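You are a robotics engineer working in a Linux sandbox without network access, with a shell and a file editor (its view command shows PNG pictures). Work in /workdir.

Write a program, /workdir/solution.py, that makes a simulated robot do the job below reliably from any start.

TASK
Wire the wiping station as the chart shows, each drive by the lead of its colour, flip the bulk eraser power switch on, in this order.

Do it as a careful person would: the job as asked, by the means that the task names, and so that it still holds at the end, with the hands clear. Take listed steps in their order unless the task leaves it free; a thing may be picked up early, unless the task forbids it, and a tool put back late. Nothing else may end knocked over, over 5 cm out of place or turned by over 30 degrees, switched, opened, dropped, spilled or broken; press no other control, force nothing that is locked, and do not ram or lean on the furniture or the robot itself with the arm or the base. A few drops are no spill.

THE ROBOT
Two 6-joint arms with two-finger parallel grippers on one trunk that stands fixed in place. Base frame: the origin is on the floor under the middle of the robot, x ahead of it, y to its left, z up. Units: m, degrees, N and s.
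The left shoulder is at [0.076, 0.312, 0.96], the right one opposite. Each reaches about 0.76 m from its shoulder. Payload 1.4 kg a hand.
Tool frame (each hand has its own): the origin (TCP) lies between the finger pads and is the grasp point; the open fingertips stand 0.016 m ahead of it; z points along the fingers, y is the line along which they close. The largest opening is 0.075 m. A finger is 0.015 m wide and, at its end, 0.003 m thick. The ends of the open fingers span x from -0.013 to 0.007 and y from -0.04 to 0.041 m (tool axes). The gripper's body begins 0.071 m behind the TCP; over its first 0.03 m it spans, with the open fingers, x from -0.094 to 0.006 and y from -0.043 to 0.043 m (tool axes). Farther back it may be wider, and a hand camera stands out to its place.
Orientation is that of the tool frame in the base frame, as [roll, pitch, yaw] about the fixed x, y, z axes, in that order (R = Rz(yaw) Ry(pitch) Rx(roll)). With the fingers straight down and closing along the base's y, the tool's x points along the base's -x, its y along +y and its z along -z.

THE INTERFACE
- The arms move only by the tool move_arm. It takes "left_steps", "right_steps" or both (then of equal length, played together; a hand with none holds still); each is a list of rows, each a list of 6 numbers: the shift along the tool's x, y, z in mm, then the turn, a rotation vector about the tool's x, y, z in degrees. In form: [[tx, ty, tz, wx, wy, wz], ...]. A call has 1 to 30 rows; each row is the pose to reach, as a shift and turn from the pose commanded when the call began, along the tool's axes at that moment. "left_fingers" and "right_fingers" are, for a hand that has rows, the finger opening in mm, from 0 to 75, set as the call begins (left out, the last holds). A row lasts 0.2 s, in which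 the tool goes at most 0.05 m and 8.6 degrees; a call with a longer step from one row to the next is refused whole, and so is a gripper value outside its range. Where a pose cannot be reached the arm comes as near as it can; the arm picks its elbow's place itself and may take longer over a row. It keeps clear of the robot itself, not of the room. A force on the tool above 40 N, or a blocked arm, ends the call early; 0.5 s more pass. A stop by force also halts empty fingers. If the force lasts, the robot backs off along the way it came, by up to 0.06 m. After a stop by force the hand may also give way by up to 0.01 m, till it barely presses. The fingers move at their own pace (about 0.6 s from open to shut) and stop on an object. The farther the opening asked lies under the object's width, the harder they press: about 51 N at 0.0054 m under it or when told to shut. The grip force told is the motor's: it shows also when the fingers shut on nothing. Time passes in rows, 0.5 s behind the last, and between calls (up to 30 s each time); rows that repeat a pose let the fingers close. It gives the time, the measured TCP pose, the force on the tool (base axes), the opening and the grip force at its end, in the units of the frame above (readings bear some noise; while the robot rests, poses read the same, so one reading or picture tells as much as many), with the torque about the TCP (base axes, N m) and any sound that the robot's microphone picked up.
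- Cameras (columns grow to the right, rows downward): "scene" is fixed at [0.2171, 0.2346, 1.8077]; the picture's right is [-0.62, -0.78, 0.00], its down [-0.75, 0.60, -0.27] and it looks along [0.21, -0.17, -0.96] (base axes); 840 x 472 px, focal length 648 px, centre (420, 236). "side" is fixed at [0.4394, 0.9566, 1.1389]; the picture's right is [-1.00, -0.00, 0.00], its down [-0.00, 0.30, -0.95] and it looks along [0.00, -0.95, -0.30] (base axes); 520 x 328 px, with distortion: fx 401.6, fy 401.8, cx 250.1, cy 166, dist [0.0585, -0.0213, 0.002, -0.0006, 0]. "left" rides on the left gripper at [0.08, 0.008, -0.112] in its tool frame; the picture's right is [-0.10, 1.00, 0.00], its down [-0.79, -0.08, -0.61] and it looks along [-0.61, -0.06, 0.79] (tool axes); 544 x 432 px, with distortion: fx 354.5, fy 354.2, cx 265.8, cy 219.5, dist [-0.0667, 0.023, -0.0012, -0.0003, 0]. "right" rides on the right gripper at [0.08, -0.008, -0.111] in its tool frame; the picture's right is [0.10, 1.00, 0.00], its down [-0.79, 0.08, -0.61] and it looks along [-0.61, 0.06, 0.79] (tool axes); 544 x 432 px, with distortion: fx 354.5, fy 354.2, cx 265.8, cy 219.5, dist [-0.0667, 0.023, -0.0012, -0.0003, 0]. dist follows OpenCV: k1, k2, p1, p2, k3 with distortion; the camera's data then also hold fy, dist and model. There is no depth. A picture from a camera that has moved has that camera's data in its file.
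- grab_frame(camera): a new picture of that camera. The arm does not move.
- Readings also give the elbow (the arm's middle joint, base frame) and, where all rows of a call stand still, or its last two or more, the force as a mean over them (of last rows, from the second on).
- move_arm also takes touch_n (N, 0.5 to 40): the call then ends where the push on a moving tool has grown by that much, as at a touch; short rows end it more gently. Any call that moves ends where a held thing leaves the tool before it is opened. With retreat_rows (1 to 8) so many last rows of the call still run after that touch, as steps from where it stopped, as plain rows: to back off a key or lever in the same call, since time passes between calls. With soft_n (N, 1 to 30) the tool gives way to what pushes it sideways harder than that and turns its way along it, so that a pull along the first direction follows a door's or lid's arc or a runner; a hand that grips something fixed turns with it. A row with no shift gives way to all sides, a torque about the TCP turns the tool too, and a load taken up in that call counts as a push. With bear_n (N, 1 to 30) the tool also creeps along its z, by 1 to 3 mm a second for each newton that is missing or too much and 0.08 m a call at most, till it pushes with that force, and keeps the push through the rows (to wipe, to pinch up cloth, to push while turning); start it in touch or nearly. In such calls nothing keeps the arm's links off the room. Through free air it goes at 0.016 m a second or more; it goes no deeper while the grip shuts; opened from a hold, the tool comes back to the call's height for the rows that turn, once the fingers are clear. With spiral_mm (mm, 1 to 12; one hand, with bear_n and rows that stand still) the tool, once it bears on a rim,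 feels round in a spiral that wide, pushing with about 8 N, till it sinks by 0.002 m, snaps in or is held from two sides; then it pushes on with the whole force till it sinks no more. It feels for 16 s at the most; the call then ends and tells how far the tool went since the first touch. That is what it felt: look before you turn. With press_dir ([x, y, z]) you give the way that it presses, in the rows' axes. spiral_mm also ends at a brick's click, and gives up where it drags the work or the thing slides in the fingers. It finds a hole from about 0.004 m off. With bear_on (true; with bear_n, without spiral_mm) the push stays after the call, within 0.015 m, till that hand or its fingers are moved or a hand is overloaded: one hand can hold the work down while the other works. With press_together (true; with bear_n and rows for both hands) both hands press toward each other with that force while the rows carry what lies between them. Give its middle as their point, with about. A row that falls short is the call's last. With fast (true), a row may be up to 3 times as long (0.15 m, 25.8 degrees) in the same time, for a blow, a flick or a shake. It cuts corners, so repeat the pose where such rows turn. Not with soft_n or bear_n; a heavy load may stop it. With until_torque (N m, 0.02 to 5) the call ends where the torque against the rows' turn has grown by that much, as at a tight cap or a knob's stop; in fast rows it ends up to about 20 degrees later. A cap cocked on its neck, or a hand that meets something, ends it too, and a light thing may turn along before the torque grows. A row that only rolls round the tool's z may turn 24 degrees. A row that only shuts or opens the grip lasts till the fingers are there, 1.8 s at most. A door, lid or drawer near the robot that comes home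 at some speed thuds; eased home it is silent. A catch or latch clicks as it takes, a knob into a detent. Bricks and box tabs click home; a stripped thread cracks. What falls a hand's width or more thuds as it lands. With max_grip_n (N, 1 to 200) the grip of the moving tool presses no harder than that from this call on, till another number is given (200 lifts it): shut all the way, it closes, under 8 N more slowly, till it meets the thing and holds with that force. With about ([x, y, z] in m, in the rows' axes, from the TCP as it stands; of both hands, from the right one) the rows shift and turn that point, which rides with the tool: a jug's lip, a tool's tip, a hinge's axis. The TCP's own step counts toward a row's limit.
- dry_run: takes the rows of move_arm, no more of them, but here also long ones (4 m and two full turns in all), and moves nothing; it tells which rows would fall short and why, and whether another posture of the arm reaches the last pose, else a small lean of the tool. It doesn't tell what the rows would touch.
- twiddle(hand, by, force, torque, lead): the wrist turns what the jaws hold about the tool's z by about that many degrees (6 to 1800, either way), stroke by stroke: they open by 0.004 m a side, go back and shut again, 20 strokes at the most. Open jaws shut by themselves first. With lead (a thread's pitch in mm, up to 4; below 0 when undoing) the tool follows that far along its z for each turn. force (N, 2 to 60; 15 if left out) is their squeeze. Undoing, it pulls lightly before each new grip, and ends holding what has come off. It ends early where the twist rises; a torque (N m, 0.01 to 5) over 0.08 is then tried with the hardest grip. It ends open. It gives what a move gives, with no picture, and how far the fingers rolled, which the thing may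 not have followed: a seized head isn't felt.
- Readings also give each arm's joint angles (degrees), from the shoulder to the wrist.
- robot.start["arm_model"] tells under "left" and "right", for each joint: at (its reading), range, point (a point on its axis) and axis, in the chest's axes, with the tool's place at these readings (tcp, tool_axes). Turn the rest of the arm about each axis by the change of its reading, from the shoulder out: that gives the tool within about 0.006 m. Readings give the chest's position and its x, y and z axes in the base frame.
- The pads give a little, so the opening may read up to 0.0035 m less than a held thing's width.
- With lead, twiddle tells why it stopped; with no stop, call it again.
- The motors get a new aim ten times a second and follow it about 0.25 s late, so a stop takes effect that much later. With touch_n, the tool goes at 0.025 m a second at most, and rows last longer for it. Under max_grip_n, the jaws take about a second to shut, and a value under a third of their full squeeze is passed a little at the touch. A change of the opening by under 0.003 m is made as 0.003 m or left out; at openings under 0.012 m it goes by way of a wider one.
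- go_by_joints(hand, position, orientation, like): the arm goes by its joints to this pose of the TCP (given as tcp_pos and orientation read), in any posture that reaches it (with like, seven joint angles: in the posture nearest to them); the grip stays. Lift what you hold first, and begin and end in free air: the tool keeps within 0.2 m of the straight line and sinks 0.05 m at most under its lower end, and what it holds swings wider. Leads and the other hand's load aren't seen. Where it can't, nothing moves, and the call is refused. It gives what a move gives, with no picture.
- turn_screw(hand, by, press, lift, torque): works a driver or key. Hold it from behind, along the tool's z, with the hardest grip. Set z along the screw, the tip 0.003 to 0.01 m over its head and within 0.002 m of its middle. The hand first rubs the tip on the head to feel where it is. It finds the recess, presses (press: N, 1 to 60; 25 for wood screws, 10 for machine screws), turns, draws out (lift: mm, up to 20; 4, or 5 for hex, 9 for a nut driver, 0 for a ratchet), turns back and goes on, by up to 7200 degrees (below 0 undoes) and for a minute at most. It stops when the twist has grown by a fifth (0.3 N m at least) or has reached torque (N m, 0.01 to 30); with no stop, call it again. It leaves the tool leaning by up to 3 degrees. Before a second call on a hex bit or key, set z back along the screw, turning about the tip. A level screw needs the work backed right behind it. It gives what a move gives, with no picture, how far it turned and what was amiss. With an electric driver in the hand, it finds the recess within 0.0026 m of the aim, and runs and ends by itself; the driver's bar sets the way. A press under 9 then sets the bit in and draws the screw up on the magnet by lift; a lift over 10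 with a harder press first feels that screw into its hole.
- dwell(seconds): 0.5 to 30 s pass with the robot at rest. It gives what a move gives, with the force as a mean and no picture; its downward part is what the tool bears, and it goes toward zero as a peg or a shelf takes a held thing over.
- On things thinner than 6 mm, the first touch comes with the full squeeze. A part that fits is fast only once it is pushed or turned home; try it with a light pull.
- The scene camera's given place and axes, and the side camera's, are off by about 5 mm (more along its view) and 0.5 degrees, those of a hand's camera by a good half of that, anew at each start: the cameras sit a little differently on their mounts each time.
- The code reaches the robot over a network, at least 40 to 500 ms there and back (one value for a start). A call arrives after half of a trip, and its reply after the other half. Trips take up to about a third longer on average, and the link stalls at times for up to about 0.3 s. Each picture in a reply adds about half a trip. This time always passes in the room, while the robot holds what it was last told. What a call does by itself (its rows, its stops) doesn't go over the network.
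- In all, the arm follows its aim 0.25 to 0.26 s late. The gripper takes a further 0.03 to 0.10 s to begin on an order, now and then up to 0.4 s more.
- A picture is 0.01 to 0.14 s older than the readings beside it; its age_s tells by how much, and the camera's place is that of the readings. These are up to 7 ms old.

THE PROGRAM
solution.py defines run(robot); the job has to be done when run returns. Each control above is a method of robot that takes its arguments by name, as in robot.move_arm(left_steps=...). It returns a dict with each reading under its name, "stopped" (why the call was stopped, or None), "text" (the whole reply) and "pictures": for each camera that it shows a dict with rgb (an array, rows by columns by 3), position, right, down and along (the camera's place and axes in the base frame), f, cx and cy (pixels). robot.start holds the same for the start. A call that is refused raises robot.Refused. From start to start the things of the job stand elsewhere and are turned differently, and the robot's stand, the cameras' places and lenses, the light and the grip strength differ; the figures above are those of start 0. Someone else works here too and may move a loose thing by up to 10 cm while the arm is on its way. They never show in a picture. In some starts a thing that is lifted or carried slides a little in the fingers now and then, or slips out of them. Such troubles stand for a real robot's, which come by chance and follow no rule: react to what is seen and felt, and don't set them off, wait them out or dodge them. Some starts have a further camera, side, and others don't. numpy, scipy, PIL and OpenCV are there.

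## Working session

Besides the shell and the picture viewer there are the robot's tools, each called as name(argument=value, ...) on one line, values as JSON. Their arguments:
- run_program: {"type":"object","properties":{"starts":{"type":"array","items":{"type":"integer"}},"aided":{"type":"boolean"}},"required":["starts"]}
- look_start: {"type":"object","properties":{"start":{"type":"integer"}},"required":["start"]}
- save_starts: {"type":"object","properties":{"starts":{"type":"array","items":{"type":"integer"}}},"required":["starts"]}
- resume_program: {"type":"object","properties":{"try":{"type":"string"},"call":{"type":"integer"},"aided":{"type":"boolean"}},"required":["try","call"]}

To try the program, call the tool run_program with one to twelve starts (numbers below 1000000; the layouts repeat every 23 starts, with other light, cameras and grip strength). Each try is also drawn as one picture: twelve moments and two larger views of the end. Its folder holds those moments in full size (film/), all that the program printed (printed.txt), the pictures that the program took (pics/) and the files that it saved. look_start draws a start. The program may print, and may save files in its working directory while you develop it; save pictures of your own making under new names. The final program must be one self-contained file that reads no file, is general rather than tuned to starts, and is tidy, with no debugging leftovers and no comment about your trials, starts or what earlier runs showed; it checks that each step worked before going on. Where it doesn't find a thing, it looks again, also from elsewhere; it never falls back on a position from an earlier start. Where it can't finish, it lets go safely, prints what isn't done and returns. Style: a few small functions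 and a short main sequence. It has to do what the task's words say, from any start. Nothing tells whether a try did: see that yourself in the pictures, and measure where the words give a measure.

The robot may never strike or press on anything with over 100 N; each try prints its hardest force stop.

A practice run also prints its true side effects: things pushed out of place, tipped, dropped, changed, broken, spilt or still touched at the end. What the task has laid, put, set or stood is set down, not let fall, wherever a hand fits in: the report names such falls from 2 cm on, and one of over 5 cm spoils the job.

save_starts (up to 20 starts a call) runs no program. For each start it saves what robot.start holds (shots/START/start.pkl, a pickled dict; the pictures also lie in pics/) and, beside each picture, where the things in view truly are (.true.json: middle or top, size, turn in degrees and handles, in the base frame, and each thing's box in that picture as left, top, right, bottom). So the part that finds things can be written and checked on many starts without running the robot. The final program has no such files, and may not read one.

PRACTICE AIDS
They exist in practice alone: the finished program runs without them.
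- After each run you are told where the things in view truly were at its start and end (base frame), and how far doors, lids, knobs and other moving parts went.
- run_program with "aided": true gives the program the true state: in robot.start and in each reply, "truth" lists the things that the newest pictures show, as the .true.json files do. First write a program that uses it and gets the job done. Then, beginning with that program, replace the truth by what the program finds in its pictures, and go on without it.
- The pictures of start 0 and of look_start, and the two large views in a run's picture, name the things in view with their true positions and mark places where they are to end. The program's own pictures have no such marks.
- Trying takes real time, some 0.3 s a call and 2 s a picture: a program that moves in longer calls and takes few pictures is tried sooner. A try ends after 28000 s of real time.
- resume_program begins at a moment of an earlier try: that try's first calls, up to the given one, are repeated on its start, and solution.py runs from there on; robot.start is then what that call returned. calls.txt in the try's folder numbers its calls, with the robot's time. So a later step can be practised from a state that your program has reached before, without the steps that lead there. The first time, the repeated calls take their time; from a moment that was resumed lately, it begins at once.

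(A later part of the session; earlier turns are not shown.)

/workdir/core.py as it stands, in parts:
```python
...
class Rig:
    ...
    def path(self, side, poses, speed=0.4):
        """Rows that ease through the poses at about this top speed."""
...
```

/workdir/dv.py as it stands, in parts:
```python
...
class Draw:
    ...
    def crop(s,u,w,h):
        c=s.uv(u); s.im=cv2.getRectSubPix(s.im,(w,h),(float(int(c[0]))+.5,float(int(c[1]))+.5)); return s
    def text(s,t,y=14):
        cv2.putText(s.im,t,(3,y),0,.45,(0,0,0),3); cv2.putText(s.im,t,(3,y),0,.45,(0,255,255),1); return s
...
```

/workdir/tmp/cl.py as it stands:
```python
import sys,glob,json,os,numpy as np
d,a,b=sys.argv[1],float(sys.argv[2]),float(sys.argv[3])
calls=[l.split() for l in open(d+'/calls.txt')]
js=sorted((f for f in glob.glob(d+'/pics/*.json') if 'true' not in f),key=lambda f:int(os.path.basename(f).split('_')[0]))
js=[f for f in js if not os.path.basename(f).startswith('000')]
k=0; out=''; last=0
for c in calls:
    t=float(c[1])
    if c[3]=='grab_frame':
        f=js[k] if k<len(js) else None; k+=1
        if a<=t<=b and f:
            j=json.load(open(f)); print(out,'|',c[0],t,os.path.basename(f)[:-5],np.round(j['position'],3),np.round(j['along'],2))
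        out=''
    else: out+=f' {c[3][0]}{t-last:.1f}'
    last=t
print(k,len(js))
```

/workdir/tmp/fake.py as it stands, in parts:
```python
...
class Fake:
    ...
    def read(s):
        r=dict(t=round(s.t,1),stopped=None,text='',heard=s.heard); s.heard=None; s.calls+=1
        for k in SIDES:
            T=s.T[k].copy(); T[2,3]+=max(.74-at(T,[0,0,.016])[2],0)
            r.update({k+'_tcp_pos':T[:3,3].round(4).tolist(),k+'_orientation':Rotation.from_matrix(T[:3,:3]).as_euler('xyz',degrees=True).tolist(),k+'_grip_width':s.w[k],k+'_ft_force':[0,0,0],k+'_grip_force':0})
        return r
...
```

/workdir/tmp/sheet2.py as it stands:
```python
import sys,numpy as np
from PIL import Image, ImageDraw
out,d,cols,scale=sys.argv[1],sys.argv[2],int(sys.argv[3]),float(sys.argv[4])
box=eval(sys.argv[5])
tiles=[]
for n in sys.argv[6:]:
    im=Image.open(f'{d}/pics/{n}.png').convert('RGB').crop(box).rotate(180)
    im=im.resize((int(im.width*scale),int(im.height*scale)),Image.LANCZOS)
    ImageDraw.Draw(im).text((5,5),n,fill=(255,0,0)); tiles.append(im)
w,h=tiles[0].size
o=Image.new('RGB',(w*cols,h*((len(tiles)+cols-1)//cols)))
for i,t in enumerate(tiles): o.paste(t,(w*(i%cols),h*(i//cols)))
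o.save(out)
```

```bash
cd /workdir; python3 - <<'EOF'
import glob,os,numpy as np
from PIL import Image, ImageDraw
S=[s for s in range(212,224) if s!=221]
o=Image.new('RGB',(4*480,3*400))
for i,s in enumerate(S):
    fs=sorted(glob.glob(f'runs/040_start{s}/pics/*_right.png'),key=lambda f:int(os.path.basename(f).split('_')[0]))
    a=np.asarray(Image.open(fs[-1]).convert('RGB').crop((110,0,530,350))).astype(float)
    im=Image.fromarray((255*np.clip(a/np.percentile(a,99),0,1)**0.8).astype('uint8')).resize((480,400),Image.LANCZOS)
    ImageDraw.Draw(im).text((5,5),str(s),fill=(255,0,0)); o.paste(im,(480*(i%4),400*(i//4)))
o.save('tmp/end40.png')
EOF
```

```text
(no output)
```

View /workdir/tmp/end40.png

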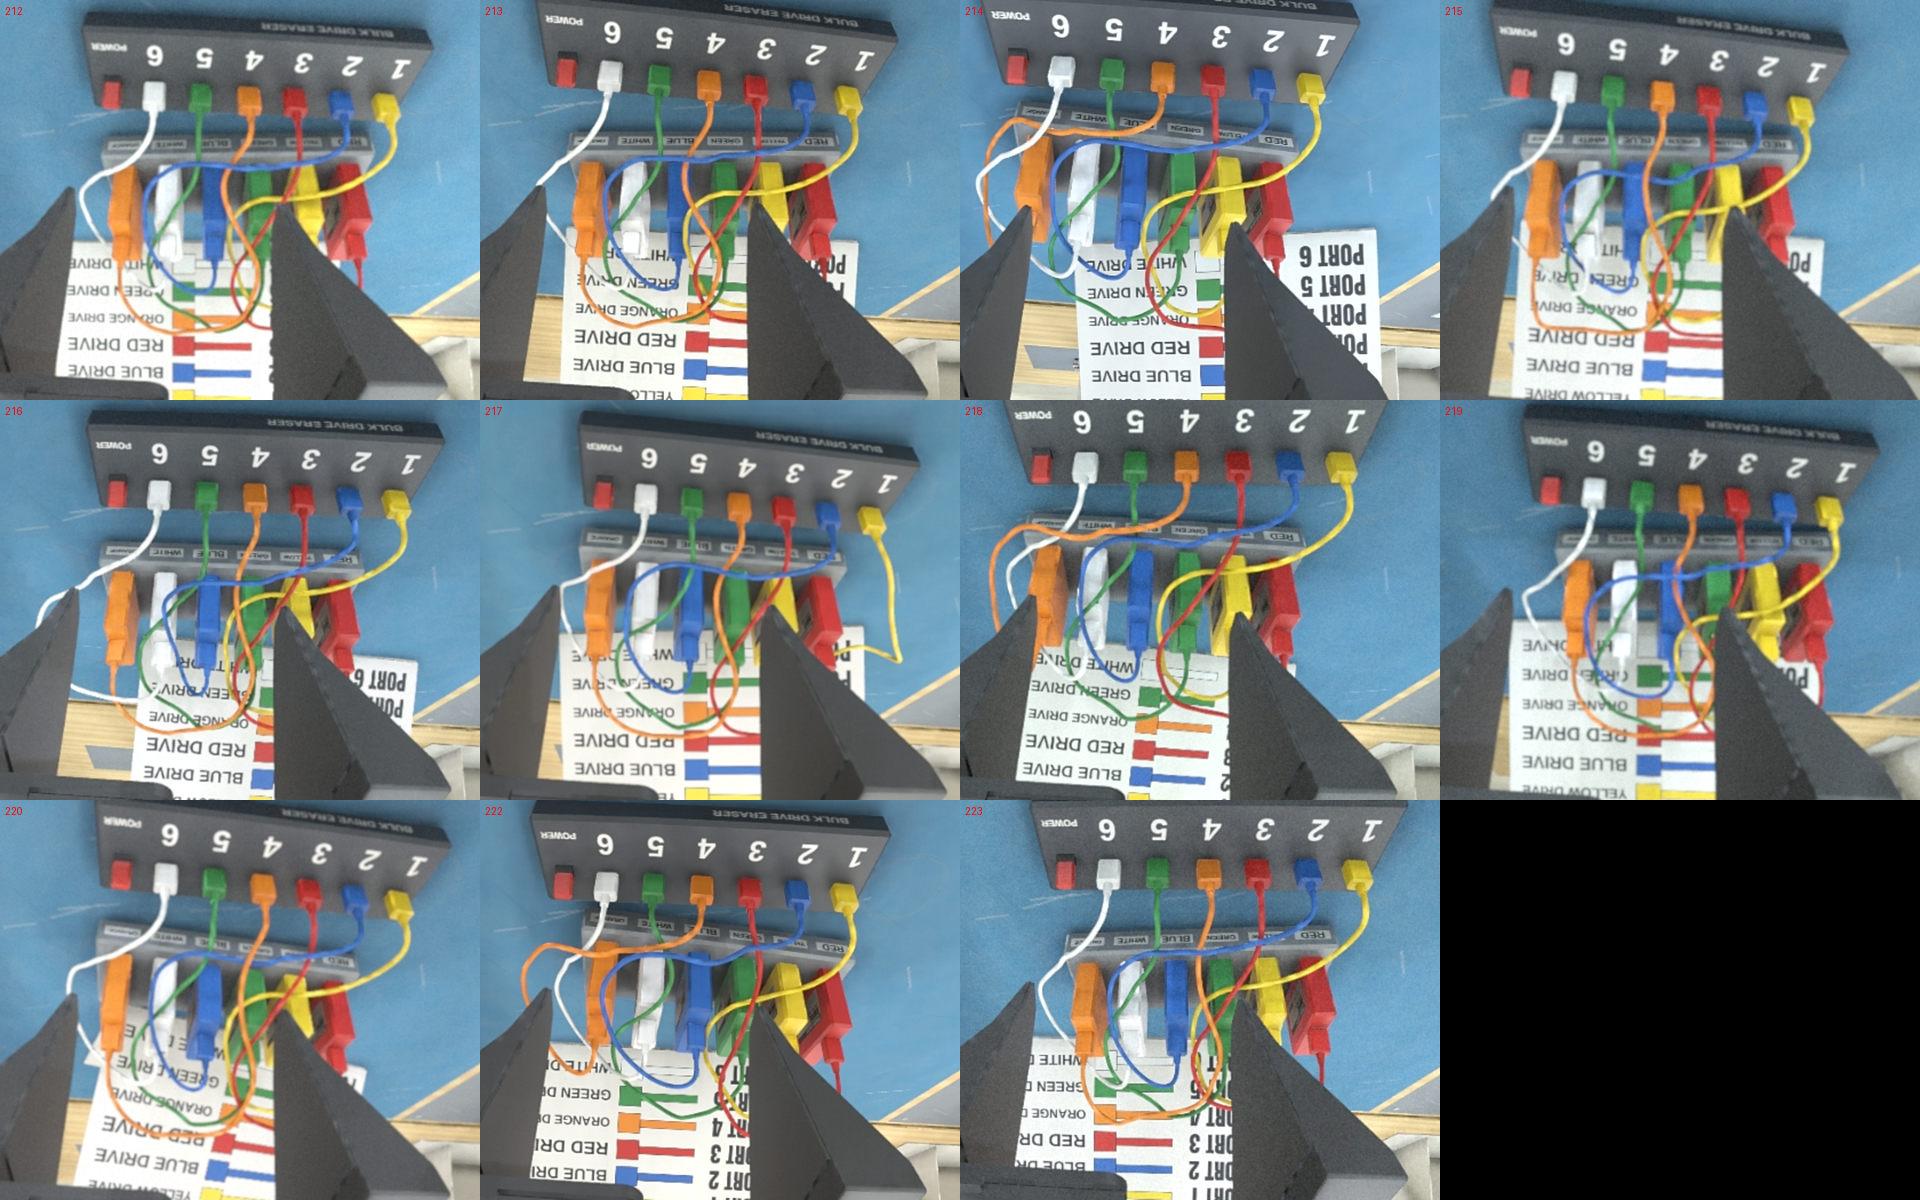

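View /workdir/runs/040_start221/film.png

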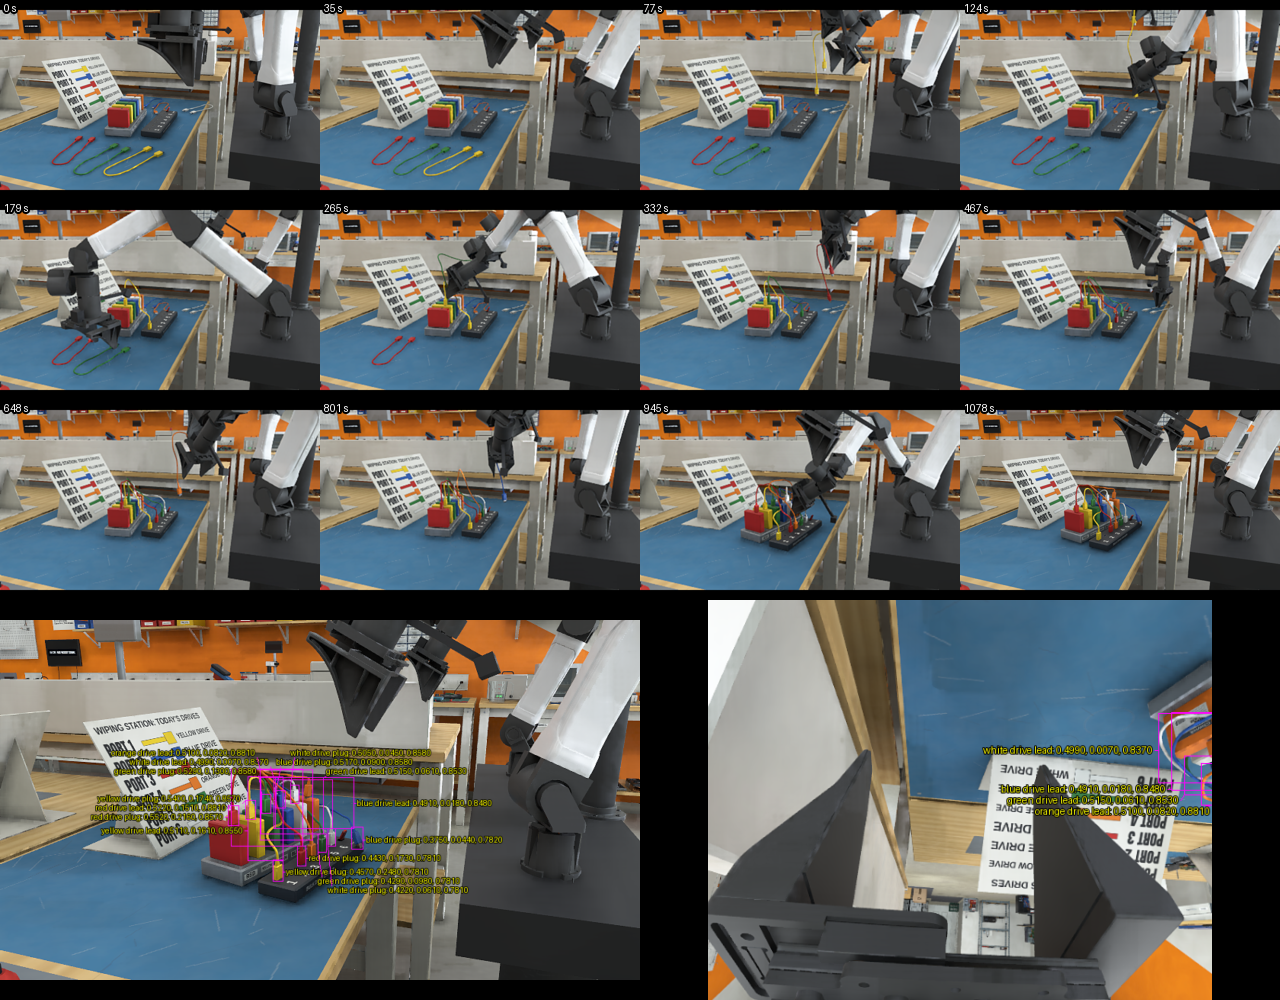

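```bash
cd /workdir; python3 tmp/sheet2.py tmp/f221.png runs/040_start221 4 0.8 "(0,0,544,380)" 454_left 469_left 475_right 477_right 485_right 493_left 524_left 539_left; python3 tmp/cl.py runs/040_start221 750 775 | cut -c1-130; python3 tmp/cl.py runs/040_start219 36 85 | cut -c1-170; python3 -c "import ast;ast.parse(open('solution.py').read());print('parses')"; grep -n -E "open\(|#D|dbg|Watch" solution.py
```

```text
 m3.0 m1.0 m2.9 m2.1 m1.3 | 344 753.9 392_left [0.274 0.042 0.821] [ 1.   -0.05  0.08]
 m1.4 | 346 755.5 394_left [0.316 0.048 0.793] [ 1.   -0.04  0.09]
 m4.5 | 348 760.2 397_left [0.321 0.044 0.78 ] [ 0.99 -0.06  0.08]
 m4.8 | 350 765.2 399_left [0.31  0.044 0.776] [ 0.99 -0.05  0.09]
161 161
 m2.8 m3.2 | 27 38.5 033_left [0.496 0.442 1.054] [-0.04 -0.49 -0.87]
 m1.7 | 29 40.5 036_left [0.497 0.442 1.054] [-0.04 -0.49 -0.87]
 m6.9 | 31 47.6 039_left [0.378 0.244 0.916] [-0.16  0.61 -0.77]
 m1.7 m2.4 m1.2 m1.1 m1.4 g1.0 m1.3 m1.8 m4.4 d1.7 m2.9 m1.3 d3.7 | 45 73.8 057_right [ 0.444 -0.217  0.992] [-0.24  0.96 -0.14]
 m8.0 | 47 82.1 060_right [ 0.237 -0.157  0.99 ] [ 0.65  0.73 -0.2 ]
163 163
parses
```

View /workdir/tmp/f221.png

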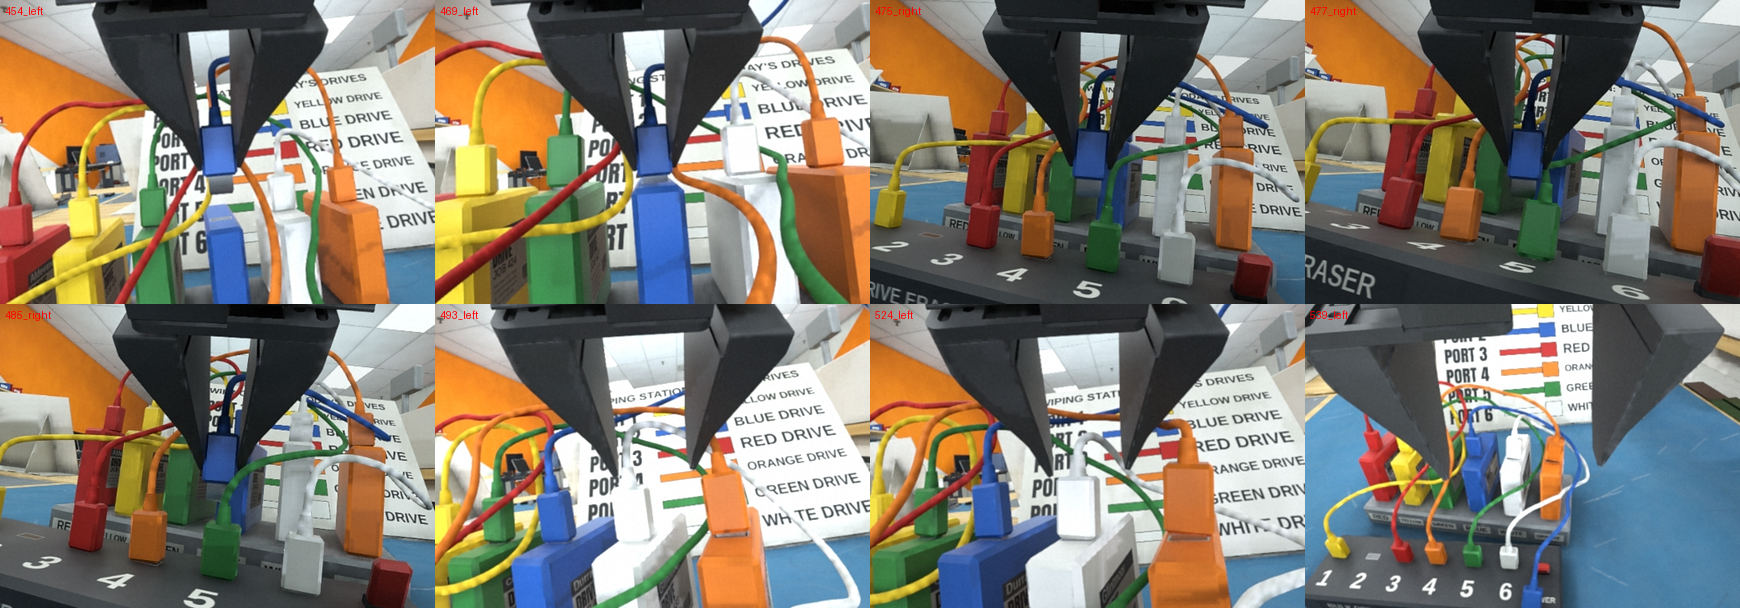

